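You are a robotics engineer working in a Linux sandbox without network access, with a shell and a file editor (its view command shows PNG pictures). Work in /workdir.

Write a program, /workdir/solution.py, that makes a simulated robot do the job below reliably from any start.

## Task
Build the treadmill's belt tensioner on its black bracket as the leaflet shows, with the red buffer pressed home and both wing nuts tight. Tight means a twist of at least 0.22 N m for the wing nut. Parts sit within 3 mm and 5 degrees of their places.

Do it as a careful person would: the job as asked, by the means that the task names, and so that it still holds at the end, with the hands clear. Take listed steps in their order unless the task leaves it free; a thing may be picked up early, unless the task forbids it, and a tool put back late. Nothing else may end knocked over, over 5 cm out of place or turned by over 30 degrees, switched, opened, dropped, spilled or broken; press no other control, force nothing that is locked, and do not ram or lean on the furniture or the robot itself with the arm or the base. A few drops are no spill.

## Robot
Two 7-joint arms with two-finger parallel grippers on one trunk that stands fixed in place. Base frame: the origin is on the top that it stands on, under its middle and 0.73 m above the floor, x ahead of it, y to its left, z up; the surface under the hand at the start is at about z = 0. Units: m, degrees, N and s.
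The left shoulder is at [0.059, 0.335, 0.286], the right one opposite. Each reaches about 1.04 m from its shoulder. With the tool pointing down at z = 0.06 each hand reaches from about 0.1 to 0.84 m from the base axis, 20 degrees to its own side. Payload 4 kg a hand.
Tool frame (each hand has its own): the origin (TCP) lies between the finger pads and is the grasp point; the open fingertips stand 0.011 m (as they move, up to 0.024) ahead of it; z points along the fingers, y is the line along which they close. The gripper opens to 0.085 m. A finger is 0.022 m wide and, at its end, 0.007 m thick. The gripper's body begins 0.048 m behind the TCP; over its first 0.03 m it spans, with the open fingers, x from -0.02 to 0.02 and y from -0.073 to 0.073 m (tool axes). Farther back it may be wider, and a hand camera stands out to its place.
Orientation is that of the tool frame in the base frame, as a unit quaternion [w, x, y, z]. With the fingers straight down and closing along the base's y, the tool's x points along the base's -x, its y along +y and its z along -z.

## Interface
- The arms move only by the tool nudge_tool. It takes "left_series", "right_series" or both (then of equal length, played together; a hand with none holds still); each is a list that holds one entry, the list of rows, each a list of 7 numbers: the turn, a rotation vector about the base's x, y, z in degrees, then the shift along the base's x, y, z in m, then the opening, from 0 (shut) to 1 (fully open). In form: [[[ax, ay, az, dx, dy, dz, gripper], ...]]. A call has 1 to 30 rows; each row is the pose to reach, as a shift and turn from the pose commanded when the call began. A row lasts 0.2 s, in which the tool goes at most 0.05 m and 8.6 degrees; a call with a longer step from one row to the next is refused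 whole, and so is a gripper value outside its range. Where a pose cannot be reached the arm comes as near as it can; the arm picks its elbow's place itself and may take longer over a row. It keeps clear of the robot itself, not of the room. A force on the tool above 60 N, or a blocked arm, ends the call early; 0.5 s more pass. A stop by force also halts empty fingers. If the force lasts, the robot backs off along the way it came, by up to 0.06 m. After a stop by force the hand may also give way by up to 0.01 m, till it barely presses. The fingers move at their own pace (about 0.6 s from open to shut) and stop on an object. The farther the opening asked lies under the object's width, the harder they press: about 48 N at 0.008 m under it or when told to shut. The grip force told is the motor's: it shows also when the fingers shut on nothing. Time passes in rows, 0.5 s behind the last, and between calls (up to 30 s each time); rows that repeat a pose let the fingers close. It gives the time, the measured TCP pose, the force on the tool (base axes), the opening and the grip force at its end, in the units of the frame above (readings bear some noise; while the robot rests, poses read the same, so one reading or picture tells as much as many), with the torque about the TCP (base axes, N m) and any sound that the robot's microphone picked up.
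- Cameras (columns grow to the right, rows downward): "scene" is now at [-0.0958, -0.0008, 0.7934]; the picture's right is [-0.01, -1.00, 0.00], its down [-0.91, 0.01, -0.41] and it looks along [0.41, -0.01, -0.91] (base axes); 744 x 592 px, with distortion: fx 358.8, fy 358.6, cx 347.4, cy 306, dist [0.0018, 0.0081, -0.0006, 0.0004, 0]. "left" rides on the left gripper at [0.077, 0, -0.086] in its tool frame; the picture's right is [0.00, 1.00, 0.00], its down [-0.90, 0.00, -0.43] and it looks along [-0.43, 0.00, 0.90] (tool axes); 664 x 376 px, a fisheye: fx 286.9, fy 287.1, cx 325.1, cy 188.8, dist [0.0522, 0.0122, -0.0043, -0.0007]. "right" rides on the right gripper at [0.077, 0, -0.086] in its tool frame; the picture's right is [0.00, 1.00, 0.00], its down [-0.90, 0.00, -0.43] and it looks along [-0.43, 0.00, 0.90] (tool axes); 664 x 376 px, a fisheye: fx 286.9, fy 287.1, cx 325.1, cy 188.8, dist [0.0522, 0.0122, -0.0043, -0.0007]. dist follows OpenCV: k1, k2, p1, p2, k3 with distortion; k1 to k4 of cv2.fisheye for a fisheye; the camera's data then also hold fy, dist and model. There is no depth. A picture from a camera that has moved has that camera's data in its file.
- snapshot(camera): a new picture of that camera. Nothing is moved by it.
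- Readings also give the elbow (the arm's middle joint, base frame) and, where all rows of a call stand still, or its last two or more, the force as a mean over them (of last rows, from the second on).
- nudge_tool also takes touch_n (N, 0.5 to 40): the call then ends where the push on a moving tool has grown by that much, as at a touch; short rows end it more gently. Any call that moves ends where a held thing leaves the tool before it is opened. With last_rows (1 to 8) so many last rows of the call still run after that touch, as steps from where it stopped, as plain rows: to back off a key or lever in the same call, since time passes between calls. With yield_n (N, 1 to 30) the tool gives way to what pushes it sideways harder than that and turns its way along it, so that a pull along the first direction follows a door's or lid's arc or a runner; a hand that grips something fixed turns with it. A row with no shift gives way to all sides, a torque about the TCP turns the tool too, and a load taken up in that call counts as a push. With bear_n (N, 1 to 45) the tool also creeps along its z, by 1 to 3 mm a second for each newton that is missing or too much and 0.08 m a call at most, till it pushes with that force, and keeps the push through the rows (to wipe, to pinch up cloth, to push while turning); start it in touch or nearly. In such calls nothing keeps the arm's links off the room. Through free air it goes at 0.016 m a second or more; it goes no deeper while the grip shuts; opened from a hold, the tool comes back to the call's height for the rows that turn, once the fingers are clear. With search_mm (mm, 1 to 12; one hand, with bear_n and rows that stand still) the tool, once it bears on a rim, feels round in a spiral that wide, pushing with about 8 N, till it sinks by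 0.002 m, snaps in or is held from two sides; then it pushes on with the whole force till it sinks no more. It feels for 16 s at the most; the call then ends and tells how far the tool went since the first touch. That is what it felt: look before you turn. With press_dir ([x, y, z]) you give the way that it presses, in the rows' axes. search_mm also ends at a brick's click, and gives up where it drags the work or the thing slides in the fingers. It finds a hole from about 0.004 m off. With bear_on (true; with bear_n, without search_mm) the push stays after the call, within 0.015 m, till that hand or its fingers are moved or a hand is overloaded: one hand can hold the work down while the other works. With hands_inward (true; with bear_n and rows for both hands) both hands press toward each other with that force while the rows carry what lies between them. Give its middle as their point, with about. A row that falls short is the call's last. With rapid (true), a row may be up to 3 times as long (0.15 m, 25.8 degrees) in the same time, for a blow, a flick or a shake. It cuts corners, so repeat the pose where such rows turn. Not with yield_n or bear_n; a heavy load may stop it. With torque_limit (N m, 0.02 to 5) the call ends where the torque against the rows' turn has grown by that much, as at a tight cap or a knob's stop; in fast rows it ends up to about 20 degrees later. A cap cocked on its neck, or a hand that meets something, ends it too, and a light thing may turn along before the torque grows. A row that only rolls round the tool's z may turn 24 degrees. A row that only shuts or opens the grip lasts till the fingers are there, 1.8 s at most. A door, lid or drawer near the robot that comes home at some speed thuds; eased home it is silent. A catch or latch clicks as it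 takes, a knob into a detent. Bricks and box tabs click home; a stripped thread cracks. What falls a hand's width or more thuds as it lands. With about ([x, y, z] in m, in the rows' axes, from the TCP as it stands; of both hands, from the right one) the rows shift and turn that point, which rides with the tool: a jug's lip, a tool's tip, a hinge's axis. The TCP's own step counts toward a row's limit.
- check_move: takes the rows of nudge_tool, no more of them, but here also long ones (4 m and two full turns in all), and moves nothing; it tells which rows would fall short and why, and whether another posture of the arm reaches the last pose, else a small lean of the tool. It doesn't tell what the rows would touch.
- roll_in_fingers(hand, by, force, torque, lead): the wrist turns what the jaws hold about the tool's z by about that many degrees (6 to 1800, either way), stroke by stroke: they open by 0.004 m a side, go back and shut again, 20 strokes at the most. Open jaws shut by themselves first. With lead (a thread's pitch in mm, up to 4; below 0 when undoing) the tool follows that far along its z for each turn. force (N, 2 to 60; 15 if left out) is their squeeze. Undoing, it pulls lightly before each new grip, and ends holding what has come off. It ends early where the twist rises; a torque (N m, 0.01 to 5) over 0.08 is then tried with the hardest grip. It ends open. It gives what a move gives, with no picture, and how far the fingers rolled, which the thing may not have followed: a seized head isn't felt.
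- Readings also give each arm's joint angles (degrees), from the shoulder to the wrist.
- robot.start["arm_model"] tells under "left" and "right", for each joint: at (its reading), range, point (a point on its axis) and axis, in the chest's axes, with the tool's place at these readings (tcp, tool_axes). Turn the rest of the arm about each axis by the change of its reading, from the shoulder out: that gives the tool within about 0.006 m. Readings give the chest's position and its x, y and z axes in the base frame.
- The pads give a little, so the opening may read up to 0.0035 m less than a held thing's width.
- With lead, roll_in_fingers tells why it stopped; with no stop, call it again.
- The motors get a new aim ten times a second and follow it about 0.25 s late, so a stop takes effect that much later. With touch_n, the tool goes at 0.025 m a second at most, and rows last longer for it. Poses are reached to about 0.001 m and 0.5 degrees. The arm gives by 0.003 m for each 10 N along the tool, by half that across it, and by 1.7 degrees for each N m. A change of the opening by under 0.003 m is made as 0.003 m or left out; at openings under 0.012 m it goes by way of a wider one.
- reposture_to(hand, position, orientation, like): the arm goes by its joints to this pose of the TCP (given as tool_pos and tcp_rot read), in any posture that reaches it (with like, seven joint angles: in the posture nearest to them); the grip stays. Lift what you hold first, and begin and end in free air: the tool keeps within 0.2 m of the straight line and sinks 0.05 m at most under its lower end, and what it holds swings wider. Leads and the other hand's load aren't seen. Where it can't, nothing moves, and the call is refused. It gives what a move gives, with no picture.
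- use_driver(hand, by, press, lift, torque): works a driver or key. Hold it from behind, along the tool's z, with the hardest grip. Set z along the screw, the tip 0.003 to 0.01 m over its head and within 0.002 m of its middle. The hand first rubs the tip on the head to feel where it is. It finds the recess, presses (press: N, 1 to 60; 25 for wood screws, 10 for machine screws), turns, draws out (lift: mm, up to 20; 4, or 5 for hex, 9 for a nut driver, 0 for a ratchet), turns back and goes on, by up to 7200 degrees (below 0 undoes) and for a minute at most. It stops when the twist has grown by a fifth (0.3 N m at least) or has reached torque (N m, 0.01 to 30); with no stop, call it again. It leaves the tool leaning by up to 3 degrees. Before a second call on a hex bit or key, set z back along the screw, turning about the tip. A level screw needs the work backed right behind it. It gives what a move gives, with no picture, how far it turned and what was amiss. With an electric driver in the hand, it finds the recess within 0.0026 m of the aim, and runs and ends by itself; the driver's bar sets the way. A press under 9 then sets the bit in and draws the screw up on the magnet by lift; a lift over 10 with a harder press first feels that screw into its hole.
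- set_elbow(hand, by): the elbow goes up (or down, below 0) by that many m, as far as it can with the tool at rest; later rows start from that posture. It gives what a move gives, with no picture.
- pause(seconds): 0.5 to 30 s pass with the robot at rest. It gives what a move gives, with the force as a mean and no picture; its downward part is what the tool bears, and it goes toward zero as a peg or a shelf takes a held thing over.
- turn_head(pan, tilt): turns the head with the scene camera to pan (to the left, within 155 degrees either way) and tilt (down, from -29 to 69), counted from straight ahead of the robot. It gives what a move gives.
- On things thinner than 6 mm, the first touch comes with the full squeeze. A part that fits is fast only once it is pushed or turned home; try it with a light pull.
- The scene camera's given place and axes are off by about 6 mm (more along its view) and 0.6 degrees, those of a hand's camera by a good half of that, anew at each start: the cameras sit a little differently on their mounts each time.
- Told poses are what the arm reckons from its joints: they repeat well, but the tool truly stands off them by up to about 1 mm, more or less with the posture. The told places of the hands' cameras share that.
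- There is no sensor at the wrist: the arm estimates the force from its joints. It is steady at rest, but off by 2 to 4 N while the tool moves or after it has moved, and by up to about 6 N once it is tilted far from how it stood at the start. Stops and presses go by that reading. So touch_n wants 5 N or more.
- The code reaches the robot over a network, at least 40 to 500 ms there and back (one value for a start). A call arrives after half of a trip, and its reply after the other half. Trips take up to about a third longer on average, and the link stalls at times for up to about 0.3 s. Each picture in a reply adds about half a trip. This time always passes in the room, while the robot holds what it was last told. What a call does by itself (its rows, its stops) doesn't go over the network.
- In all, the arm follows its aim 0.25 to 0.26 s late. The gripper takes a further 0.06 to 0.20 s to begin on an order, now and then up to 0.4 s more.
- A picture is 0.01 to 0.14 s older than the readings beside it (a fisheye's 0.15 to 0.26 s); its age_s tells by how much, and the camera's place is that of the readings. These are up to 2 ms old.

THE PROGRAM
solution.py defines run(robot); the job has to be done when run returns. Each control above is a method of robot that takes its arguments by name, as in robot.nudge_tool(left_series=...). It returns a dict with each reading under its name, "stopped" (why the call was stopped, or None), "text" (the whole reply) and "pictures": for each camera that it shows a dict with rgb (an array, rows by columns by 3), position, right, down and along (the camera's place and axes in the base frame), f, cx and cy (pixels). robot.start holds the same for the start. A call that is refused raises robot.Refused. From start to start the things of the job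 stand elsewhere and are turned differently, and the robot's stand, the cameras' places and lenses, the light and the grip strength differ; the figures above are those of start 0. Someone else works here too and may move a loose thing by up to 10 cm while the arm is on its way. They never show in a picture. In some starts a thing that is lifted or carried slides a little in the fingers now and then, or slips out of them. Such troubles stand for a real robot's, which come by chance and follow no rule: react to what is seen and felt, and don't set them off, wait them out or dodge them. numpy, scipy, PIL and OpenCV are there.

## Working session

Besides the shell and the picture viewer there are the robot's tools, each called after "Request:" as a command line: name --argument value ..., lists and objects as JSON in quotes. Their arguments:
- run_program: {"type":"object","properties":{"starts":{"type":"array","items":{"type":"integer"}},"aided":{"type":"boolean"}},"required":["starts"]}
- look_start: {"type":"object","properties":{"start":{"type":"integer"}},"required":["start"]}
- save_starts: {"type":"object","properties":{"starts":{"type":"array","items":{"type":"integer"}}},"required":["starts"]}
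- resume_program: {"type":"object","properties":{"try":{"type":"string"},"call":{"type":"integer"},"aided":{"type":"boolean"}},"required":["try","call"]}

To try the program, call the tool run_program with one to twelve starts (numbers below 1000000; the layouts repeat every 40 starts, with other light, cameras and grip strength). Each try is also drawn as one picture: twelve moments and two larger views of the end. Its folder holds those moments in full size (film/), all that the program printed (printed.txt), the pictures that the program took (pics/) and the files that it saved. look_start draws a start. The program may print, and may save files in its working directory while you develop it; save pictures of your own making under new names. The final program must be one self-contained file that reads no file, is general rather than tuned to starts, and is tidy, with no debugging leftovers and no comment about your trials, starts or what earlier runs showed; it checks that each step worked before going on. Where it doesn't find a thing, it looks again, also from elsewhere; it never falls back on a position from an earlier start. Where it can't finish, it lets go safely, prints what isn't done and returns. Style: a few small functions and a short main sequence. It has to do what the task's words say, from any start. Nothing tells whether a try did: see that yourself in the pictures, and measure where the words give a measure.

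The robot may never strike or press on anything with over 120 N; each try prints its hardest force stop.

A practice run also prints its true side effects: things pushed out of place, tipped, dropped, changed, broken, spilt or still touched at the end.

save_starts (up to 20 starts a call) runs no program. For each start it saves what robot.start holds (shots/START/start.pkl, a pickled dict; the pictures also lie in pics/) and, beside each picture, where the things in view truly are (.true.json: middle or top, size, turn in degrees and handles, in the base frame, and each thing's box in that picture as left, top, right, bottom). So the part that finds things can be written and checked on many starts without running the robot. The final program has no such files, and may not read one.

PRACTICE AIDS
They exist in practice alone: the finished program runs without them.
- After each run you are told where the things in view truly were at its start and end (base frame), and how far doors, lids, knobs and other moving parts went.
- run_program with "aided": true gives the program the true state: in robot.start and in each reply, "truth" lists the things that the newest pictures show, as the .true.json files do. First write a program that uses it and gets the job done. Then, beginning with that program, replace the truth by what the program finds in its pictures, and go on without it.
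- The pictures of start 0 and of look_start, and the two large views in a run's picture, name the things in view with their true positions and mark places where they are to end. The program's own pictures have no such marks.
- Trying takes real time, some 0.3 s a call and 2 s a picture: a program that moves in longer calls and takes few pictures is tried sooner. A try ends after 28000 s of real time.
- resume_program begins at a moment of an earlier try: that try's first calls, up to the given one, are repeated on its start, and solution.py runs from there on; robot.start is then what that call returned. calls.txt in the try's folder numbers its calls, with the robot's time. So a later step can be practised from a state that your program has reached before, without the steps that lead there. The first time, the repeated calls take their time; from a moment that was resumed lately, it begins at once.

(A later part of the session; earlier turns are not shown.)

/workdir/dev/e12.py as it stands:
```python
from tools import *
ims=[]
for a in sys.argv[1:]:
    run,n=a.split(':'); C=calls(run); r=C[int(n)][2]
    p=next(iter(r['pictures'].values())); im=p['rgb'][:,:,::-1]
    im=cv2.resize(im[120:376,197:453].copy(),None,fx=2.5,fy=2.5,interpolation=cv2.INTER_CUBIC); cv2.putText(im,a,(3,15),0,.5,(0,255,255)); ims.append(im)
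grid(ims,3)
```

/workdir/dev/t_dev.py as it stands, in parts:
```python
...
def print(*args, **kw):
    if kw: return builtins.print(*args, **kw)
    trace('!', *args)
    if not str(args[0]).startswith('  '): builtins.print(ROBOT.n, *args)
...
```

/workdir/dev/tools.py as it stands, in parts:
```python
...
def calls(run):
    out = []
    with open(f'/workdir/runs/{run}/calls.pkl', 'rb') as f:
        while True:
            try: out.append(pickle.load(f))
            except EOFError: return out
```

Request:
run_program --starts '[42,50,51,75]' --aided true

```text
start 42: the program ran to its end; ended at 484 s after 366 calls; force stops 0; side effects: none; picture: runs/016_start42/film.png
truly, at the start (base frame, m): pivot bush middle [0.122, 0.01, 0.011], turned -103.0 degrees; swing arm middle [0.302, 0.349, 0.046], turned -144.0 degrees; thick washer middle [0.38, 0.2, 0.019], turned -90.0 degrees; axle spacer middle [0.243, -0.11, 0.015], turned -101.0 degrees; ball bearing middle [0.22, -0.17, 0.022], turned -90.0 degrees; idler pulley middle [0.099, -0.138, 0.014], turned 43.0 degrees; ball bearing middle [0.385, -0.17, 0.022], turned -90.0 degrees; thick washer middle [0.38, -0.095, 0.019], turned -90.0 degrees; belt guide middle [0.133, -0.242, 0.009], turned 35.0 degrees; stop buffer middle [0.171, 0.284, 0.016], turned -107.0 degrees; wing nut middle [0.37, 0.095, 0.019], turned -90.0 degrees; wing nut middle [0.419, -0.023, 0.017], turned 178.0 degrees; peg tin middle [0.61, -0.16, 0.02], turned -90.0 degrees; peg middle [0.59, -0.25, 0.008], turned -6.0 degrees; tensioner leaflet middle [0.6, 0.25, 0.133], turned -90.0 degrees; tensioner parts board middle [0.335, 0.05, 0.011], turned -90.0 degrees
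truly, at the end (base frame, m): pivot bush middle [0.251, 0.105, 0.028], turned -123.0 degrees; swing arm middle [0.303, 0.349, 0.046], turned -144.0 degrees; axle spacer middle [0.243, -0.11, 0.015], turned -101.0 degrees; ball bearing middle [0.22, -0.17, 0.022], turned -90.0 degrees; idler pulley middle [0.099, -0.138, 0.014], turned 43.0 degrees; ball bearing middle [0.385, -0.17, 0.022], turned -90.0 degrees; thick washer middle [0.38, -0.095, 0.019], turned -90.0 degrees; belt guide middle [0.133, -0.242, 0.009], turned 35.0 degrees; stop buffer middle [0.168, 0.29, 0.016], turned -111.0 degrees; wing nut middle [0.37, 0.095, 0.019], turned -90.0 degrees; wing nut middle [0.417, -0.023, 0.017], turned 178.0 degrees; serviette middle [0.09, -0.723, 0.017], its own corners [[0.093, -0.654, 0.003], [0.021, -0.71, 0.001], [0.07, -0.859, 0.001], [0.17, -0.72, 0.001]], 34% lying open; teal t-shirt middle [0.532, -0.628, 0.022], its own corners (two of the hem, then the upper outer ends) [[0.574, -0.648, 0.001], [0.539, -0.614, 0.022], [0.616, -0.695, 0.003], [0.564, -0.554, 0.001]], the middle of its top edge [0.432, -0.706, 0.004], 24% lying open
93 buffer: there is nowhere to put the buffer
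150 buffer: the fingers did not get hold of the buffer
172 buffer: the fingers did not get hold of the buffer
188 buffer: the fingers did not get hold of the buffer
270 buffer: the fingers did not get hold of the buffer
294 buffer: the fingers did not get hold of the buffer
318 buffer: the fingers did not get hold of the buffer
336 buffer: the fingers did not get hold of the buffer
363 buffer: the fingers did not get hold of the buffer
363 Not done: buffer, arm, washer, nut, spacer, bearing, pulley, bearing, washer, nut, guide

start 50: the program ran to its end; ended at 1018 s after 681 calls; force stops 0; side effects: none; picture: runs/016_start50/film.png
truly, at the start (base frame, m): pivot bush middle [0.108, 0.058, 0.011], turned -82.0 degrees; swing arm middle [0.227, 0.22, 0.05], turned -54.0 degrees; thick washer middle [0.33, 0.15, 0.019], turned -90.0 degrees; axle spacer middle [0.118, -0.02, 0.006], turned -161.0 degrees; ball bearing middle [0.17, -0.22, 0.022], turned -90.0 degrees; idler pulley middle [0.249, -0.187, 0.023], turned 113.0 degrees; ball bearing middle [0.335, -0.22, 0.022], turned -90.0 degrees; thick washer middle [0.33, -0.145, 0.019], turned -90.0 degrees; belt guide middle [0.023, -0.202, 0.031], turned -168.0 degrees; stop buffer middle [0.135, 0.252, 0.021], turned -45.0 degrees; wing nut middle [0.352, 0.093, 0.017], turned -164.0 degrees; wing nut middle [0.343, -0.095, 0.017], turned -36.0 degrees; tensioner leaflet middle [0.55, 0.2, 0.133], turned -90.0 degrees; peg tin middle [0.56, -0.21, 0.02], turned -90.0 degrees; tensioner parts board middle [0.285, 0.0, 0.011], turned -90.0 degrees; peg middle [0.54, -0.3, 0.008], turned -6.0 degrees
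truly, at the end (base frame, m): pivot bush middle [0.2, 0.056, 0.028], turned -140.0 degrees; swing arm middle [0.2, 0.009, 0.062], turned -90.0 degrees; thick washer middle [0.201, 0.056, 0.041], turned -82.0 degrees; axle spacer middle [0.118, -0.02, 0.006], turned -161.0 degrees; ball bearing middle [0.17, -0.22, 0.022], turned -90.0 degrees; idler pulley middle [0.249, -0.187, 0.023], turned 113.0 degrees; ball bearing middle [0.335, -0.22, 0.022], turned -90.0 degrees; thick washer middle [0.33, -0.145, 0.019], turned -90.0 degrees; belt guide middle [0.023, -0.202, 0.031], turned -168.0 degrees; stop buffer middle [0.2, 0.006, 0.029], turned 44.0 degrees; wing nut middle [0.2, 0.056, 0.06], turned -68.0 degrees; wing nut middle [0.341, -0.094, 0.017], turned -36.0 degrees; teal t-shirt middle [0.482, -0.678, 0.022], its own corners (two of the hem, then the upper outer ends) [[0.524, -0.698, 0.001], [0.489, -0.664, 0.022], [0.566, -0.745, 0.003], [0.514, -0.604, 0.001]], the middle of its top edge [0.382, -0.756, 0.004], 24% lying open; serviette middle [0.04, -0.773, 0.017], its own corners [[0.043, -0.704, 0.003], [-0.029, -0.76, 0.001], [0.02, -0.909, 0.001], [0.12, -0.77, 0.001]], 34% lying open
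74 buffer: the fingers did not get hold of the buffer
88 buffer: the fingers did not get hold of the buffer
103 buffer: the fingers did not get hold of the buffer
532 nut: the fingers did not get hold of the nut
545 nut: the fingers did not get hold of the nut
558 nut: the fingers did not get hold of the nut
571 nut: the fingers did not get hold of the nut
584 nut: the fingers did not get hold of the nut
597 nut: the fingers did not get hold of the nut
644 nut: the wing nut is not on its thread
679 nut: the nut is no longer where it was
679 Not done: nut, spacer, bearing, pulley, bearing, washer, nut, guide

start 51: the program ran to its end; ended at 382 s after 224 calls; force stops 0; side effects: none; picture: runs/016_start51/film.png
truly, at the start (base frame, m): pivot bush middle [0.165, 0.171, 0.015], turned -2.0 degrees; swing arm middle [0.3, 0.262, 0.054], turned -90.0 degrees; thick washer middle [0.38, 0.2, 0.019], turned -90.0 degrees; axle spacer middle [0.154, 0.106, 0.006], turned -2.0 degrees; ball bearing middle [0.22, -0.17, 0.022], turned -90.0 degrees; idler pulley middle [0.152, -0.052, 0.018], turned -180.0 degrees; ball bearing middle [0.385, -0.17, 0.022], turned -90.0 degrees; thick washer middle [0.38, -0.095, 0.019], turned -90.0 degrees; belt guide middle [0.317, -0.186, 0.04], turned 6.0 degrees; stop buffer middle [0.151, 0.279, 0.012], turned -12.0 degrees; wing nut middle [0.351, 0.269, 0.017], turned 53.0 degrees; wing nut middle [0.338, -0.008, 0.017], turned 176.0 degrees; tensioner parts board middle [0.335, 0.05, 0.011], turned -90.0 degrees; tensioner bracket middle [0.25, 0.05, 0.035], turned -90.0 degrees; tensioner leaflet middle [0.604, 0.241, 0.133], turned -91.0 degrees; peg tin middle [0.61, -0.16, 0.02], turned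 -90.0 degrees
truly, at the end (base frame, m): pivot bush middle [0.25, 0.105, 0.028], turned 29.0 degrees; swing arm middle [0.3, 0.262, 0.054], turned -90.0 degrees; thick washer middle [0.38, 0.2, 0.019], turned -90.0 degrees; axle spacer middle [0.154, 0.106, 0.006], turned -2.0 degrees; ball bearing middle [0.22, -0.17, 0.022], turned -90.0 degrees; idler pulley middle [0.152, -0.052, 0.018], turned -180.0 degrees; ball bearing middle [0.385, -0.17, 0.022], turned -90.0 degrees; thick washer middle [0.38, -0.095, 0.019], turned -90.0 degrees; belt guide middle [0.317, -0.186, 0.04], turned 6.0 degrees; stop buffer middle [0.102, 0.249, 0.012], turned -19.0 degrees; wing nut middle [0.35, 0.267, 0.017], turned 53.0 degrees; wing nut middle [0.336, -0.008, 0.017], turned 176.0 degrees; serviette middle [0.09, -0.723, 0.017], its own corners [[0.093, -0.654, 0.003], [0.021, -0.71, 0.001], [0.07, -0.859, 0.001], [0.17, -0.72, 0.001]], 34% lying open; teal t-shirt middle [0.532, -0.628, 0.022], its own corners (two of the hem, then the upper outer ends) [[0.574, -0.648, 0.001], [0.539, -0.614, 0.022], [0.616, -0.695, 0.003], [0.564, -0.554, 0.001]], the middle of its top edge [0.432, -0.706, 0.004], 24% lying open
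74 buffer: the fingers did not get hold of the buffer
89 buffer: the fingers did not get hold of the buffer
102 buffer: the fingers did not get hold of the buffer
110 buffer: the buffer is no longer where it was
151 buffer: the fingers did not get hold of the buffer
166 buffer: the fingers did not get hold of the buffer
181 buffer: the fingers did not get hold of the buffer
202 buffer: the fingers did not get hold of the buffer
222 buffer: the fingers did not get hold of the buffer
222 Not done: buffer, arm, washer, nut, spacer, bearing, pulley, bearing, washer, nut, guide

start 75: the program ran to its end; ended at 350 s after 201 calls; force stops 0; side effects: none; picture: runs/016_start75/film.png
truly, at the start (base frame, m): pivot bush middle [0.194, 0.222, 0.02], turned -177.0 degrees; swing arm middle [0.3, 0.357, 0.046], turned 176.0 degrees; thick washer middle [0.38, 0.2, 0.019], turned -90.0 degrees; axle spacer middle [0.22, -0.105, 0.023], turned -90.0 degrees; ball bearing middle [0.22, -0.17, 0.022], turned -90.0 degrees; idler pulley middle [0.119, -0.061, 0.014], turned -82.0 degrees; ball bearing middle [0.385, -0.17, 0.022], turned -90.0 degrees; thick washer middle [0.38, -0.095, 0.019], turned -90.0 degrees; belt guide middle [0.336, -0.187, 0.04], turned -169.0 degrees; stop buffer middle [0.158, 0.147, 0.012], turned 88.0 degrees; wing nut middle [0.462, 0.065, 0.017], turned 4.0 degrees; wing nut middle [0.353, -0.264, 0.017], turned 167.0 degrees; tensioner leaflet middle [0.6, 0.25, 0.133], turned -90.0 degrees; peg tin middle [0.61, -0.16, 0.02], turned -90.0 degrees; tensioner parts board middle [0.335, 0.05, 0.011], turned -90.0 degrees; peg middle [0.59, -0.25, 0.008], turned -6.0 degrees
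truly, at the end (base frame, m): pivot bush middle [0.25, 0.106, 0.028], turned 172.0 degrees; swing arm middle [0.301, 0.358, 0.046], turned 176.0 degrees; thick washer middle [0.38, 0.2, 0.019], turned -90.0 degrees; axle spacer middle [0.22, -0.105, 0.023], turned -90.0 degrees; ball bearing middle [0.22, -0.17, 0.022], turned -90.0 degrees; idler pulley middle [0.119, -0.061, 0.014], turned -82.0 degrees; ball bearing middle [0.385, -0.17, 0.022], turned -90.0 degrees; thick washer middle [0.38, -0.095, 0.019], turned -90.0 degrees; belt guide middle [0.336, -0.187, 0.04], turned -170.0 degrees; stop buffer middle [0.129, 0.198, 0.012], turned 95.0 degrees; wing nut middle [0.46, 0.065, 0.017], turned 4.0 degrees; wing nut middle [0.351, -0.264, 0.017], turned 167.0 degrees; serviette middle [0.09, -0.723, 0.017], its own corners [[0.093, -0.654, 0.003], [0.021, -0.71, 0.001], [0.07, -0.859, 0.001], [0.17, -0.72, 0.001]], 34% lying open; teal t-shirt middle [0.532, -0.628, 0.022], its own corners (two of the hem, then the upper outer ends) [[0.574, -0.648, 0.001], [0.539, -0.614, 0.022], [0.616, -0.695, 0.003], [0.564, -0.554, 0.001]], the middle of its top edge [0.432, -0.706, 0.004], 24% lying open
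72 buffer: the fingers did not get hold of the buffer
85 buffer: the fingers did not get hold of the buffer
98 buffer: the fingers did not get hold of the buffer
111 buffer: the fingers did not get hold of the buffer
124 buffer: the fingers did not get hold of the buffer
137 buffer: the fingers did not get hold of the buffer
150 buffer: the fingers did not get hold of the buffer
158 buffer: the buffer is no longer where it was
199 buffer: the fingers did not get hold of the buffer
199 Not done: buffer, arm, washer, nut, spacer, bearing, pulley, bearing, washer, nut, guide
```

```bash
cd /workdir; grep -v "check:" runs/016_start50/trace.txt | cut -c1-170 | awk 'NR>1' | head -190; for s in 42 51 75; do grep -E " grip [0-9]" runs/016_start$s/trace.txt | head -6; done
```

```text
35 80s inspect left bush <108.2,57.8,0.0 -0.0,-0.0,-155.8> <107.0,57.2,-0.0 0.0,0.0,173.1> 0.84
39 95s plan left 17.18 30 lean 0.00 then 0.01 <199.7,55.2,17.0 -0.0,-0.0,120.0>
40 95s before grip 1.3,0.1,0.0 0.63
42 98s down -0.3,0.0,-1.1 -1.3,-0.1,2.3
43 100s grip 29.10 -1.1,-0.4,1.2 True
50 107s held bush <0.5,-0.0,-0.4 -0.0,0.6,0.0> 0.75 <1.1,-0.1,-1.4 0.1,1.8,-0.0> 0.77
50 107s base <0.8,0.1,-0.2 0.0,0.0,0.1> 0.63
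52 115s peck 0.0,0.0 0.2,0.3,-0.8 -1.0,1.8,4.3 29.10
57 123s press 9 0.07 -1.6,0.3,3.0 13.10
59 125s FITTED bush
66 139s inspect right buffer <135.5,251.5,9.0 -0.0,-0.0,-177.0> <134.1,252.5,9.0 0.0,-0.0,80.1> 0.86
68 145s plan right 14.01 16 lean 0.00 then 0.01 <200.0,4.4,16.8 -0.0,-0.0,150.1>
69 145s before grip 0.1,-0.2,0.0 0.78
71 147s down 0.3,-0.1,-1.4 -0.5,0.4,-0.9
72 149s grip 13.10 -0.8,1.0,-0.5 False
74 151s ! buffer: the fingers did not get hold of the buffer
80 161s inspect right buffer <134.2,252.3,9.0 0.0,-0.0,67.2> <134.4,252.4,9.0 0.0,-0.0,35.4> 0.83
82 168s plan right 14.93 16 lean 0.00 then 0.01 <200.0,4.4,16.8 -0.0,-0.0,120.1>
83 168s before grip 0.1,-0.0,0.0 0.75
85 171s down 0.2,-0.2,-0.8 -0.4,0.5,-1.4
86 172s grip 12.80 -0.3,0.9,-0.2 False
88 175s ! buffer: the fingers did not get hold of the buffer
94 185s inspect right buffer <134.5,252.4,9.0 0.0,-0.0,29.7> <134.3,252.2,9.0 0.0,-0.0,89.1> 0.85
97 194s plan right 13.53 16 lean 0.00 then 0.01 <200.0,4.4,16.8 -0.0,-0.0,165.1>
98 194s before grip 0.0,0.1,0.0 0.74
100 197s down -0.2,-0.3,-1.0 0.1,0.8,-1.1
101 199s grip 13.10 0.5,0.7,0.1 False
103 201s ! buffer: the fingers did not get hold of the buffer
109 211s inspect right buffer <134.4,252.3,9.0 0.0,-0.0,86.3> <134.2,252.1,9.0 0.0,-0.0,83.2> 0.85
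111 218s plan right 14.22 16 lean 0.00 then 0.01 <200.0,4.4,16.8 -0.0,-0.0,150.1>
112 218s before grip 0.2,-0.2,0.0 0.79
114 220s down 0.0,-0.4,-1.1 -0.6,0.7,-0.8
115 222s grip 12.80 0.0,0.5,-0.6 True
122 230s held buffer <-0.3,0.8,-0.0 -0.3,-0.1,-0.0> 0.54 <-0.8,2.9,-3.5 -2.6,-1.0,-0.0> 0.59
122 230s base <-1.0,-0.2,-0.1 -0.0,0.0,-0.3> 0.74
124 235s peck 0.0,0.0 0.0,-0.8,1.0 0.3,-1.5,4.2 15.70
129 244s press 9 2.12 -0.1,0.9,-0.3 0.00
130 246s press 25 2.12 0.2,0.0,0.1 0.00
131 249s press 40 0.92 0.0,-0.5,1.6 0.00
133 252s FITTED buffer
138 257s inspect right arm <199.2,255.7,10.6 -3.2,-1.8,-53.9> <197.6,256.3,10.8 -3.7,-1.5,-53.7> 0.75
140 263s plan right 25.55 36 lean 7.54 then 10.00 <199.7,55.4,24.7 0.0,-0.0,-90.2>
141 263s before grip -0.2,-0.4,-0.0 0.78
143 269s down 0.1,0.1,-0.9 -0.3,2.3,-0.6
144 270s grip 35.80 -0.5,2.7,-0.7 True
151 277s held arm <-0.0,-0.1,0.2 -0.0,1.2,0.1> 0.82 <0.3,-0.1,-0.6 0.1,1.0,0.1> 0.83
151 277s base <2.4,0.4,0.1 -0.0,-0.0,-0.1> 0.52
153 283s peck 0.0,0.0 -0.1,0.4,14.2 -0.1,1.2,-3.0 35.80
155 285s peck 0.9,0.0 1.1,0.1,14.2 -0.1,0.7,-3.9 35.80
157 288s peck 0.5,0.8 0.5,1.4,14.1 -0.7,1.4,-1.9 35.80
159 290s peck -0.4,0.8 -0.4,1.1,14.0 0.6,1.2,-2.8 35.80
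161 292s peck -0.9,0.0 -0.9,0.6,14.0 0.0,0.4,-3.9 35.80
163 295s peck -0.5,-0.8 -0.4,-0.2,13.9 -0.1,0.1,-2.5 35.80
165 297s peck 0.5,-0.8 0.3,-0.6,13.7 -0.5,2.0,-2.8 35.80
167 300s peck 1.8,0.0 1.9,0.7,13.7 0.2,0.8,-4.2 35.80
169 302s peck 1.6,0.9 1.9,1.2,13.6 -0.3,1.5,-3.7 35.80
171 305s peck 0.9,1.6 1.2,1.9,13.4 -0.1,1.0,-2.3 35.80
173 307s peck 0.0,1.8 0.1,1.4,13.8 -0.1,0.9,-3.5 35.80
175 310s peck -0.9,1.6 -1.1,1.5,13.7 -0.3,0.5,-2.9 35.80
177 312s peck -1.6,0.9 -1.5,1.7,13.7 0.2,2.0,-2.2 35.80
179 315s peck -1.8,0.0 -1.7,0.7,13.6 -0.8,1.5,-3.0 35.80
181 317s peck -1.6,-0.9 -1.9,-0.5,14.0 -0.4,0.3,-2.6 35.80
183 320s peck -0.9,-1.6 -1.1,-1.4,13.6 -0.1,2.3,-2.8 35.80
185 322s peck -0.0,-1.8 -0.2,-1.8,13.7 0.2,1.3,-1.9 35.80
187 325s peck 0.9,-1.6 1.3,-1.4,13.5 -0.2,0.7,0.5 35.80
189 327s peck 1.6,-0.9 1.8,-0.6,13.4 -1.1,0.3,0.8 35.80
196 332s held arm <0.8,0.0,-0.9 0.0,-2.0,-0.0> 0.80 <0.7,0.1,-0.8 0.1,-2.2,-0.0> 0.82
196 332s base <-2.7,-1.3,-0.1 0.0,0.0,0.4> 0.77
198 339s peck 0.0,0.0 0.2,0.4,13.1 -0.6,3.3,-3.3 35.80
200 341s peck 0.9,0.0 0.9,0.2,12.9 -1.1,1.3,-2.9 35.80
202 344s peck 0.5,0.8 0.9,1.3,12.7 0.2,2.7,-2.8 35.80
204 346s peck -0.4,0.8 -0.1,1.6,12.5 0.0,0.7,-3.1 35.80
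206 349s peck -0.9,0.0 -0.5,0.8,12.8 -0.5,1.5,-2.7 35.80
208 351s peck -0.5,-0.8 -0.2,0.2,12.6 -0.1,2.3,-2.2 35.80
210 354s peck 0.5,-0.8 0.5,-0.2,12.4 -0.6,0.5,-1.0 35.80
212 356s peck 1.8,0.0 2.1,0.3,13.2 -0.4,2.1,-2.8 35.80
214 359s peck 1.6,0.9 1.8,1.6,12.5 -0.4,-0.6,1.2 35.80
216 361s peck 0.9,1.6 1.1,2.2,13.0 0.4,1.0,-3.5 35.80
218 364s peck 0.0,1.8 0.3,1.9,12.2 -1.0,0.3,0.7 35.80
220 366s peck -0.9,1.6 -0.5,2.0,12.5 -0.1,2.1,-2.4 35.80
222 369s peck -1.6,0.9 -1.1,2.0,12.6 -0.7,1.5,-1.7 35.80
224 372s peck -1.8,0.0 -1.5,0.7,12.3 -0.6,2.8,-1.8 35.80
226 374s peck -1.6,-0.9 -1.5,0.1,12.6 -0.4,2.6,-3.4 35.80
228 376s peck -0.9,-1.6 -0.8,-0.7,12.9 -0.1,1.7,-3.8 35.80
230 379s peck -0.0,-1.8 -0.0,-1.7,13.3 0.1,1.6,-3.0 35.80
232 381s peck 0.9,-1.6 1.1,-0.8,13.0 -0.6,1.6,-2.8 35.80
234 384s peck 1.6,-0.9 1.7,-0.1,12.8 -0.5,2.1,-3.0 35.80
241 389s held arm <0.2,-0.1,-0.2 0.0,-1.4,0.0> 0.73 <0.2,0.0,0.3 0.3,-2.0,0.0> 0.80
241 389s base <0.3,-1.3,-0.2 -0.0,0.0,1.0> 0.67
243 395s peck 0.0,0.0 0.2,0.5,13.2 0.2,1.2,-2.8 35.80
245 398s peck 0.9,0.0 0.8,0.5,12.8 -1.2,2.5,-2.9 35.80
247 400s peck 0.5,0.8 0.8,1.3,12.8 0.0,1.6,-2.5 35.80
249 403s peck -0.4,0.8 -0.5,1.0,12.9 -0.5,1.0,-3.2 35.80
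251 405s peck -0.9,0.0 -0.6,0.2,13.1 -0.1,1.6,-2.4 35.80
253 408s peck -0.5,-0.8 -0.2,-0.3,12.7 0.2,1.5,-1.2 35.80
255 410s peck 0.5,-0.8 0.4,-0.6,13.0 0.9,1.8,-3.1 35.80
257 413s peck 1.8,0.0 1.9,0.1,13.2 -0.8,0.5,-3.2 35.80
259 415s peck 1.6,0.9 1.5,1.3,12.8 -1.3,0.9,-3.0 35.80
261 418s peck 0.9,1.6 1.0,2.6,12.6 0.3,1.6,-2.8 35.80
263 420s peck 0.0,1.8 -0.2,2.5,12.8 -0.1,1.5,-2.0 35.80
265 423s peck -0.9,1.6 -0.2,1.9,12.6 -0.6,2.2,-3.7 35.80
267 426s peck -1.6,0.9 -1.7,1.2,12.9 -0.5,1.4,-3.9 35.80
269 428s peck -1.8,0.0 -1.8,0.2,13.0 -0.4,1.8,-3.6 35.80
271 430s peck -1.6,-0.9 -1.1,-0.4,12.6 -0.6,1.0,0.5 35.80
273 433s peck -0.9,-1.6 -0.9,-1.4,12.8 0.2,1.5,-1.4 35.80
275 435s peck -0.0,-1.8 0.2,-1.5,12.8 -0.4,1.5,-3.1 35.80
277 438s peck 0.9,-1.6 0.8,-1.4,12.9 -0.9,0.4,0.1 35.80
279 440s peck 1.6,-0.9 1.6,-0.3,12.8 0.4,0.4,-3.0 35.80
283 445s held arm <-0.0,0.2,0.4 -0.1,-0.1,-0.4> 0.65 <0.2,0.2,0.7 0.1,-1.9,-0.2> 0.80
285 449s laid 0.5,0.4,-0.6 0.0,0.8,-3.4
292 457s inspect right arm <385.1,252.7,8.3 -0.0,-0.3,-83.8> <385.0,253.1,9.0 -0.0,-0.0,-83.6> 0.85
294 463s plan right 19.06 36 lean 10.00 then 10.00 <197.5,55.4,24.5 0.0,-0.0,-88.8>
295 463s before grip -0.7,-0.0,-0.0 0.81
297 469s down 0.4,0.0,-0.9 -0.5,1.6,-1.0
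298 471s grip 35.80 -0.9,0.0,2.2 True
305 478s held arm <0.3,-0.2,-0.8 0.1,-0.4,0.4> 0.81 <1.7,-0.0,-3.3 0.0,-1.8,0.2> 0.71
305 478s base <-0.5,-1.1,-0.0 -0.0,0.0,0.6> 0.62
307 484s peck 0.0,0.0 0.1,0.2,14.9 -0.7,1.1,-2.4 35.80
309 486s peck 0.9,0.0 0.7,0.1,14.9 -0.1,2.4,-2.9 35.80
311 489s peck 0.5,0.8 0.4,1.0,14.6 -1.0,0.8,-3.3 35.80
313 491s peck -0.4,0.8 -0.2,1.3,14.0 -0.7,1.3,-1.7 35.80
315 494s peck -0.9,0.0 -0.5,0.6,14.2 -0.6,1.6,-2.7 35.80
317 496s peck -0.5,-0.8 -0.0,-0.5,14.4 -0.4,0.4,-3.1 35.80
319 498s peck 0.5,-0.8 0.8,-0.4,14.2 0.0,1.8,-4.0 35.80
321 501s peck 1.8,0.0 2.1,0.8,13.8 -0.5,1.3,-1.6 35.80
323 503s peck 1.6,0.9 1.9,1.3,13.8 -1.9,1.8,-1.9 35.80
325 505s peck 0.9,1.6 0.8,1.9,14.3 -0.6,1.0,-3.1 35.80
327 508s peck 0.0,1.8 0.1,1.6,14.2 -0.6,1.7,-3.5 35.80
329 510s peck -0.9,1.6 -0.4,2.3,13.9 -1.8,2.0,-1.6 35.80
331 513s peck -1.6,0.9 -1.7,1.3,14.2 0.1,1.2,-2.3 35.80
333 515s peck -1.8,0.0 -1.4,0.9,13.8 0.2,2.4,-1.8 35.80
335 518s peck -1.6,-0.9 -1.0,-0.6,14.3 -0.6,1.8,-2.6 35.80
337 520s peck -0.9,-1.6 -0.5,-1.4,14.3 -0.9,1.7,-3.9 35.80
339 522s peck -0.0,-1.8 0.1,-1.2,14.1 -0.4,0.3,-3.6 35.80
341 525s peck 0.9,-1.6 1.0,-0.7,14.0 -0.3,0.2,-0.8 35.80
343 527s peck 1.6,-0.9 1.5,-0.8,14.0 -1.4,1.3,-4.0 35.80
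350 533s held arm <0.3,-0.1,-0.6 -0.1,-1.5,-0.1> 0.79 <0.4,-0.0,-0.8 0.0,-2.0,-0.2> 0.80
350 533s base <0.5,1.3,-0.2 0.0,0.0,-0.5> 0.69
352 538s peck 0.0,0.0 0.4,0.3,14.6 -0.5,1.6,-3.6 35.80
354 541s peck 0.9,0.0 1.1,0.4,13.3 -0.6,0.9,-2.0 35.80
356 543s peck 0.5,0.8 0.1,1.1,14.7 -0.5,1.2,-2.7 35.80
358 546s peck -0.4,0.8 -0.4,1.1,14.0 0.5,1.6,-3.8 35.80
360 548s peck -0.9,0.0 -0.4,0.2,14.1 -0.4,1.1,-3.5 35.80
362 551s peck -0.5,-0.8 -0.3,-0.4,13.9 -0.5,2.2,-2.4 35.80
364 553s peck 0.5,-0.8 0.5,-0.9,14.0 -0.8,2.2,-3.5 35.80
366 556s peck 1.8,0.0 1.8,0.6,13.7 -0.8,1.7,-4.2 35.80
368 558s peck 1.6,0.9 1.9,1.2,13.7 -0.4,1.1,-2.9 35.80
370 561s peck 0.9,1.6 1.1,2.3,13.6 -0.8,2.0,-1.8 35.80
372 563s peck 0.0,1.8 0.5,2.1,13.5 -0.1,2.0,-2.6 35.80
374 566s peck -0.9,1.6 -0.3,2.1,13.9 0.5,2.1,-2.8 35.80
376 568s peck -1.6,0.9 -1.6,1.6,13.7 0.1,0.7,-2.8 35.80
378 570s peck -1.8,0.0 -1.6,0.6,14.1 -0.8,1.9,-3.7 35.80
380 573s peck -1.6,-0.9 -1.3,-0.1,13.7 -0.2,1.1,-2.6 35.80
382 575s peck -0.9,-1.6 -0.4,-0.7,13.8 -0.2,1.6,-2.5 35.80
384 577s peck -0.0,-1.8 -0.0,-1.3,14.0 -0.4,0.6,-2.8 35.80
386 580s peck 0.9,-1.6 1.1,-1.4,13.7 -0.8,2.4,-2.5 35.80
388 582s peck 1.6,-0.9 2.0,-0.8,13.9 -1.1,0.9,-3.2 35.80
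395 588s held arm <0.0,0.0,0.1 -0.0,0.8,-0.1> 0.80 <0.2,0.0,-0.3 0.1,0.7,-0.1> 0.79
395 588s base <1.4,0.4,0.0 0.0,-0.0,-0.1> 0.57
397 594s peck 0.0,0.0 -0.3,-0.1,15.1 -0.1,2.0,-3.4 35.80
399 596s peck 0.9,0.0 1.5,-0.0,15.2 0.2,0.4,-2.3 35.80
401 598s peck 0.5,0.8 0.8,0.4,15.0 -1.1,1.8,-3.6 35.80
403 600s peck -0.4,0.8 -0.5,0.8,14.9 -0.9,1.4,-3.9 35.80
405 603s peck -0.9,0.0 -0.5,-0.1,14.9 -0.2,1.2,-3.6 35.80
407 605s peck -0.5,-0.8 -0.1,-0.4,14.7 -0.5,2.1,-2.7 35.80
409 608s peck 0.5,-0.8 0.7,-0.8,14.7 0.1,1.8,-3.4 35.80
411 610s peck 1.8,0.0 1.8,-0.1,14.4 0.0,0.6,-3.3 35.80
413 613s peck 1.6,0.9 1.7,1.5,14.6 0.4,1.7,-3.0 35.80
415 615s peck 0.9,1.6 1.0,1.5,14.4 0.2,1.3,-4.3 35.80
417 618s peck 0.0,1.8 0.0,2.1,13.8 -1.3,1.8,-3.1 35.80
419 620s peck -0.9,1.6 -0.6,1.8,13.7 -0.2,1.2,-2.1 35.80
421 623s peck -1.6,0.9 -1.3,1.4,13.8 -0.4,2.3,-4.3 35.80
423 625s peck -1.8,0.0 -1.6,0.8,14.1 -0.5,2.2,-2.6 35.80
425 628s peck -1.6,-0.9 -1.3,-0.4,14.0 0.1,1.5,-2.1 35.80
427 630s peck -0.9,-1.6 -0.7,-1.2,14.1 0.3,1.5,-2.6 35.80
429 632s peck -0.0,-1.8 0.2,-1.9,14.1 0.2,2.0,-2.7 35.80
431 635s peck 0.9,-1.6 1.3,-1.6,14.2 -0.1,0.6,-4.0 35.80
433 637s peck 1.6,-0.9 1.9,-1.0,13.8 -0.2,1.6,-1.0 35.80
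437 642s held arm <-0.4,0.2,0.7 0.0,1.7,-0.2> 0.81 <3.3,0.0,-0.5 0.0,1.6,0.0> 0.50
439 646s laid -0.0,0.3,-0.5 0.0,1.3,-2.4
446 654s inspect right arm <384.5,252.5,8.5 -0.0,-0.4,-83.5> <384.1,252.9,9.0 -0.0,-0.0,-83.4> 0.87
448 660s plan right 19.03 36 lean 10.00 then 10.00 <198.0,54.1,24.3 0.0,-0.0,-88.8>
449 660s before grip -0.2,-0.2,-0.0 0.82
451 666s down 0.4,0.1,-0.8 0.2,1.8,-0.9
452 667s grip 35.80 -0.5,3.0,0.2 True
459 674s held arm <0.5,-0.2,-0.7 0.2,-0.3,0.4> 0.83 <1.1,-0.2,-1.9 0.2,-1.0,0.4> 0.80
459 674s base <0.8,0.8,0.1 0.0,-0.0,-0.6> 0.62
461 680s peck 0.0,0.0 0.3,-0.3,15.0 -1.2,0.9,-3.2 35.80
463 682s peck 0.9,0.0 1.0,-0.4,17.6 0.7,1.7,-4.0 35.80
465 684s peck 0.5,0.8 0.8,0.7,17.0 0.0,1.3,-4.0 35.80
38 87s before grip 0.6,-0.4,-0.0 0.76
41 92s grip 29.10 0.4,0.9,-0.6 True
69 145s before grip 1.0,-0.6,-0.0 0.78
72 150s grip 12.30 -0.2,0.2,1.4 True
148 239s grip 13.20 -1.4,1.1,1.0 False
167 279s before grip 0.9,-0.9,-0.0 0.77
40 91s before grip 0.2,-0.0,-0.0 0.86
43 97s grip 29.00 0.5,-1.5,1.9 True
72 138s grip 13.20 1.6,-1.1,3.8 False
84 150s before grip 0.1,0.2,0.0 0.83
87 155s grip 13.20 1.3,-1.4,4.2 False
100 172s grip 13.20 1.8,-0.4,3.7 False
40 91s before grip 0.5,-0.1,-0.0 0.82
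43 97s grip 28.70 -0.7,0.3,1.0 True
67 133s before grip 0.5,-0.1,-0.0 0.76
70 138s grip 13.30 -1.0,0.8,1.5 False
80 151s before grip 0.2,-0.1,-0.0 0.72
83 156s grip 13.30 -0.8,1.3,3.1 False
```

```bash
cd /workdir && grep -v "check:" runs/016_start50/trace.txt | cut -c1-150 | awk '$1>465' | awk '!/peck/ || NR<12 || $1>490' | head -75; sed -n '/^7[0-9] /,/^93 /p' runs/016_start42/trace.txt | cut -c1-200 | head -16; cat > dev/e13.py <<'E'
from tools import *
C=calls(sys.argv[1]); h=sys.argv[2]
for n in map(int,sys.argv[3:]): print(n,C[n][2][h+'_finger_gap'],C[n][2][h+'_finger_force'],end=' | ')
E
dev/py e13.py 016_start50 right 72 86 101 115 116 120 124
```

```text
467 687s peck -0.4,0.8 -0.2,0.7,17.1 -0.7,1.3,-2.8 35.80
469 689s peck -0.9,0.0 -0.4,0.2,17.3 -0.3,1.3,2.1 35.80
471 692s peck -0.5,-0.8 -0.4,-1.0,17.0 -1.5,1.3,-4.0 35.80
473 694s peck 0.5,-0.8 0.9,-1.3,17.1 -1.2,2.2,-3.1 35.80
475 696s peck 1.8,0.0 2.0,-0.1,17.0 0.1,1.2,-2.8 35.80
477 699s peck 1.6,0.9 1.7,1.2,16.0 -0.7,1.3,-2.9 35.80
479 702s peck 0.9,1.6 1.4,2.1,15.9 -0.2,2.2,-4.6 35.80
481 705s peck 0.0,1.8 0.2,2.0,9.5 0.7,1.9,-4.7 35.80
482 707s push 0.5,2.4,5.0 0.7,-0.6,10.1 35.80
483 708s push 0.5,2.6,1.4 -0.8,0.2,13.9 35.80
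488 717s press 9 3.02 0.0,-0.7,0.5 21.80
489 720s press 25 0.82 0.7,-0.2,1.0 21.80
490 723s press 40 0.82 -0.4,0.5,1.4 21.80
492 726s FITTED arm
497 731s inspect right washer <330.4,149.9,17.0 -0.0,-0.0,-89.5> <329.4,150.5,17.0 0.0,-0.0,52.6> 0.93
499 735s plan right 15.32 25 lean 0.00 then 0.01 <198.9,53.3,38.4 -0.0,-0.0,60.5>
500 735s before grip 0.1,0.1,-0.0 0.84
502 737s down 0.6,0.1,-1.2 -1.0,1.0,-1.4
503 739s grip 23.00 -1.1,0.8,-1.4 True
510 746s held washer <-1.1,-0.2,0.1 -0.0,0.1,0.0> 0.81 <-3.6,-0.7,-3.0 -0.7,2.8,-0.0> 0.77
510 746s base <-2.8,0.9,0.1 -0.0,-0.0,-0.6> 0.71
512 751s peck 0.0,0.0 0.1,-0.1,-0.5 -1.0,-0.1,0.2 23.00
517 759s press 9 0.34 0.3,0.9,-0.1 13.10
519 761s FITTED washer
524 766s inspect right nut <354.8,83.8,17.0 16.6,-118.7,-118.7> <352.0,83.9,17.5 -35.2,125.5,123.8> 0.75
526 772s plan right 108.11 39 lean 3.63 then 63.02 <330.9,20.8,12.6 -11.3,40.4,174.6>
527 772s before grip 0.1,0.3,-0.0 0.70
529 775s down -0.0,-0.3,-0.3 -0.1,1.4,-0.9
530 777s grip 30.70 1.4,1.4,3.9 False
532 780s ! nut: the fingers did not get hold of the nut
537 786s inspect right nut <352.1,84.1,17.5 -35.2,125.5,123.8> <351.2,83.1,17.6 37.4,-125.2,-122.4> 0.75
539 791s plan right 108.54 39 lean 4.28 then 63.02 <331.1,20.8,12.6 11.9,-40.0,-173.7>
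540 791s before grip -0.1,0.1,-0.0 0.64
542 794s down 0.5,-0.7,-0.4 -0.2,0.5,-1.2
543 796s grip 30.40 0.3,1.0,6.0 True
545 799s ! nut: the fingers did not get hold of the nut
550 805s inspect right nut <351.1,83.2,17.6 37.3,-125.3,-122.4> <350.8,83.8,17.4 39.2,-122.3,-123.0> 0.73
552 811s plan right 108.35 39 lean 3.06 then 63.01 <331.2,20.9,12.6 12.6,-39.4,-172.0>
553 811s before grip 0.0,-0.0,-0.0 0.72
555 814s down 0.2,-1.1,-0.4 0.1,2.7,-0.6
556 816s grip 28.50 1.3,1.3,6.9 True
558 819s ! nut: the fingers did not get hold of the nut
563 825s inspect right nut <350.8,83.7,17.4 38.8,-122.7,-123.2> <350.7,84.5,17.3 41.0,-119.4,-122.0> 0.76
565 831s plan right 109.30 39 lean 2.91 then 63.02 <311.4,21.0,12.6 13.2,-38.4,-169.0>
566 831s before grip -0.7,0.1,-0.0 0.70
568 834s down 0.4,-0.4,-0.8 0.5,0.6,-1.2
569 836s grip 30.40 1.0,0.8,5.8 False
571 839s ! nut: the fingers did not get hold of the nut
576 845s inspect right nut <350.0,84.5,17.3 40.5,-119.8,-122.3> <350.1,85.1,17.3 42.9,-117.3,-121.1> 0.76
578 851s plan right 108.66 39 lean 2.73 then 63.02 <369.3,40.6,12.6 -3.4,37.6,154.7>
579 851s before grip -0.1,0.2,-0.0 0.69
581 854s down -0.3,-0.6,-0.9 -0.4,1.4,-0.9
582 856s grip 28.80 0.2,1.2,8.0 True
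584 859s ! nut: the fingers did not get hold of the nut
589 865s inspect right nut <350.0,85.3,17.3 42.8,-117.4,-121.2> <349.9,86.8,17.3 47.3,-113.3,-118.7> 0.75
591 871s plan right 108.45 39 lean 2.49 then 63.02 <349.7,20.6,12.6 -5.1,38.3,159.0>
592 871s before grip 0.0,0.1,-0.0 0.69
594 874s down 0.0,-0.7,-0.8 0.1,0.9,0.0
595 876s !    STOP 595 nudge_tool stopped in row 3 (right hand): the held thing left the tool; the commanded pose is now the measured one
595 876s grip 30.10 0.2,1.2,0.5 False
597 879s ! nut: the fingers did not get hold of the nut
602 885s inspect right nut <349.9,86.9,17.3 47.3,-113.4,-118.8> <349.4,86.3,17.2 48.7,-112.1,-118.4> 0.74
604 891s plan right 99.50 39 lean 2.07 then 63.01 <349.8,20.6,12.6 -5.7,38.3,159.9>
605 891s before grip 0.1,-0.2,-0.0 0.72
607 894s down 0.3,0.0,-1.0 -0.7,0.3,-1.4
608 896s grip 38.70 0.5,0.7,1.4 True
612 902s held nut <0.0,-0.1,0.4 -0.0,0.5,0.2> 0.79 <0.4,-1.7,-1.0 -0.3,0.9,1.2> 0.80
614 906s laid 0.7,-0.0,0.6 -1.3,2.7,-0.5
621 914s inspect right nut <350.4,20.5,13.2 -5.7,38.9,159.6> <350.4,19.3,9.0 -0.0,-0.0,162.8> 0.73
623 918s plan right 21.83 39 lean 0.00 then 0.01 <199.8,56.1,49.5 -0.0,-0.0,179.9>
624 918s before grip 0.2,-0.1,0.0 0.67
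626 921s down 0.2,0.1,-0.5 1.0,1.4,0.1
627 923s grip 38.10 1.6,1.2,-0.1 True
634 929s held nut <0.4,0.5,0.1 0.3,-0.6,0.5> 0.67 <0.4,0.6,0.0 0.3,-0.8,1.4> 0.69
634 929s base <-0.3,-0.1,0.0 -0.0,-0.0,0.1> 0.72
71 148s down 0.2,0.0,-0.8 0.3,1.1,0.3
72 150s grip 12.30 -0.2,0.2,1.4 True
74 151s !    check: right hand would fall short: row 1 (row 1: the arm would meet the other arm; short by 0.02 m and 0.0 degrees; another posture of the arm reaches the l
75 151s !    check: right hand would fall short: row 1 (row 1: the arm would meet the other arm; short by 0.049 m and 0.0 degrees; another posture of the arm reaches the 
76 151s !    check: right hand would fall short: row 1 (row 1: the arm would meet the other arm; short by 0.105 m and 0.0 degrees; another posture of the arm reaches the 
77 151s !    check: right hand would fall short: row 1, 2 (row 1: the arm would meet the other arm; short by 0.194 m and 0.0 degrees; another posture of the arm reaches t
78 151s !    check: right hand would fall short: row 1 (row 1: the arm would meet the other arm; short by 0.02 m and 0.0 degrees; another posture of the arm reaches the l
79 151s !    check: right hand would fall short: row 1 (row 1: the arm would meet the other arm; short by 0.02 m and 0.0 degrees; another posture of the arm reaches the l
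80 151s !    check: right hand would fall short: row 1 (row 1: the arm would meet the other arm; short by 0.049 m and 0.0 degrees; another posture of the arm reaches the 
81 151s !    check: right hand would fall short: row 1 (row 1: the arm would meet the other arm; short by 0.105 m and 0.0 degrees; another posture of the arm reaches the 
82 151s !    check: right hand would fall short: row 1, 2 (row 1: the arm would meet the other arm; short by 0.194 m and 0.0 degrees; another posture of the arm reaches t
83 151s !    check: right hand would fall short: row 1 (row 1: the arm would meet the other arm; short by 0.02 m and 0.0 degrees; another posture of the arm reaches the l
84 151s !    check: right hand would fall short: row 1 (row 1: the arm would meet the other arm; short by 0.02 m and 0.0 degrees; another posture of the arm reaches the l
85 151s !    check: right hand would fall short: row 1 (row 1: the arm would meet the other arm; short by 0.049 m and 0.0 degrees; another posture of the arm reaches the 
86 151s !    check: right hand would fall short: row 1 (row 1: the arm would meet the other arm; short by 0.105 m and 0.0 degrees; another posture of the arm reaches the 
87 151s !    check: right hand would fall short: row 1, 2 (row 1: the arm would meet the other arm; short by 0.194 m and 0.0 degrees; another posture of the arm reaches t
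72 0.0131 5.0 | 86 0.0128 4.0 | 101 0.0131 4.3 | 115 0.0128 5.3 | 116 0.0128 5.3 | Traceback (most recent call last):
  File "/workdir/dev/e13.py", line 3, in <module>
    for n in map(int,sys.argv[3:]): print(n,C[n][2][h+'_finger_gap'],C[n][2][h+'_finger_force'],end=' | ')
                                            ~~~~~~~^^^^^^^^^^^^^^^^^
KeyError: 'right_finger_gap'
```

```bash
cd /workdir && dev/py e12.py 016_start50:122 016_start50:148 016_start50:151 016_start50:196 016_start50:305 016_start50:529 2>&1 | tail -1
```

```text
StopIteration
```

```bash
cd /workdir && grep -v "check:" runs/016_start50/trace.txt | cut -c1-150 | awk '$1>634' | head -20;  dev/py e12.py 016_start50:122 016_start50:148 016_start50:151 016_start50:196 016_start50:305 016_start50:527 016_start50:612 016_start50:634 016_start50:510 2>&1 | tail -1
```

```text
636 932s !    STOP 636 nudge_tool stopped in row 6 (right hand): the held thing left the tool; the commanded pose is now the measured one
636 932s peck 0.0,0.0 0.1,-0.6,5.5 0.3,0.4,-0.8 28.80
644 945s ! nut: the wing nut is not on its thread
672 984s survey <199.7,55.2,17.0 0.0,-0.0,-90.0> guide [  23. -202.   31.] pulley [ 249. -187.   23.] bearing [ 335. -219.   21.] bearing [ 170. -219.
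679 1012s inspect right nut <149.5,-16.9,7.8 71.7,62.2,103.2> <156.7,-14.0,20.0 127.1,127.4,-0.0> 0.46
679 1012s ! nut: the nut is no longer where it was
679 1012s ! Not done: nut, spacer, bearing, pulley, bearing, washer, nut, guide
681 1018s end real 1415.10 cpu 112.17
```

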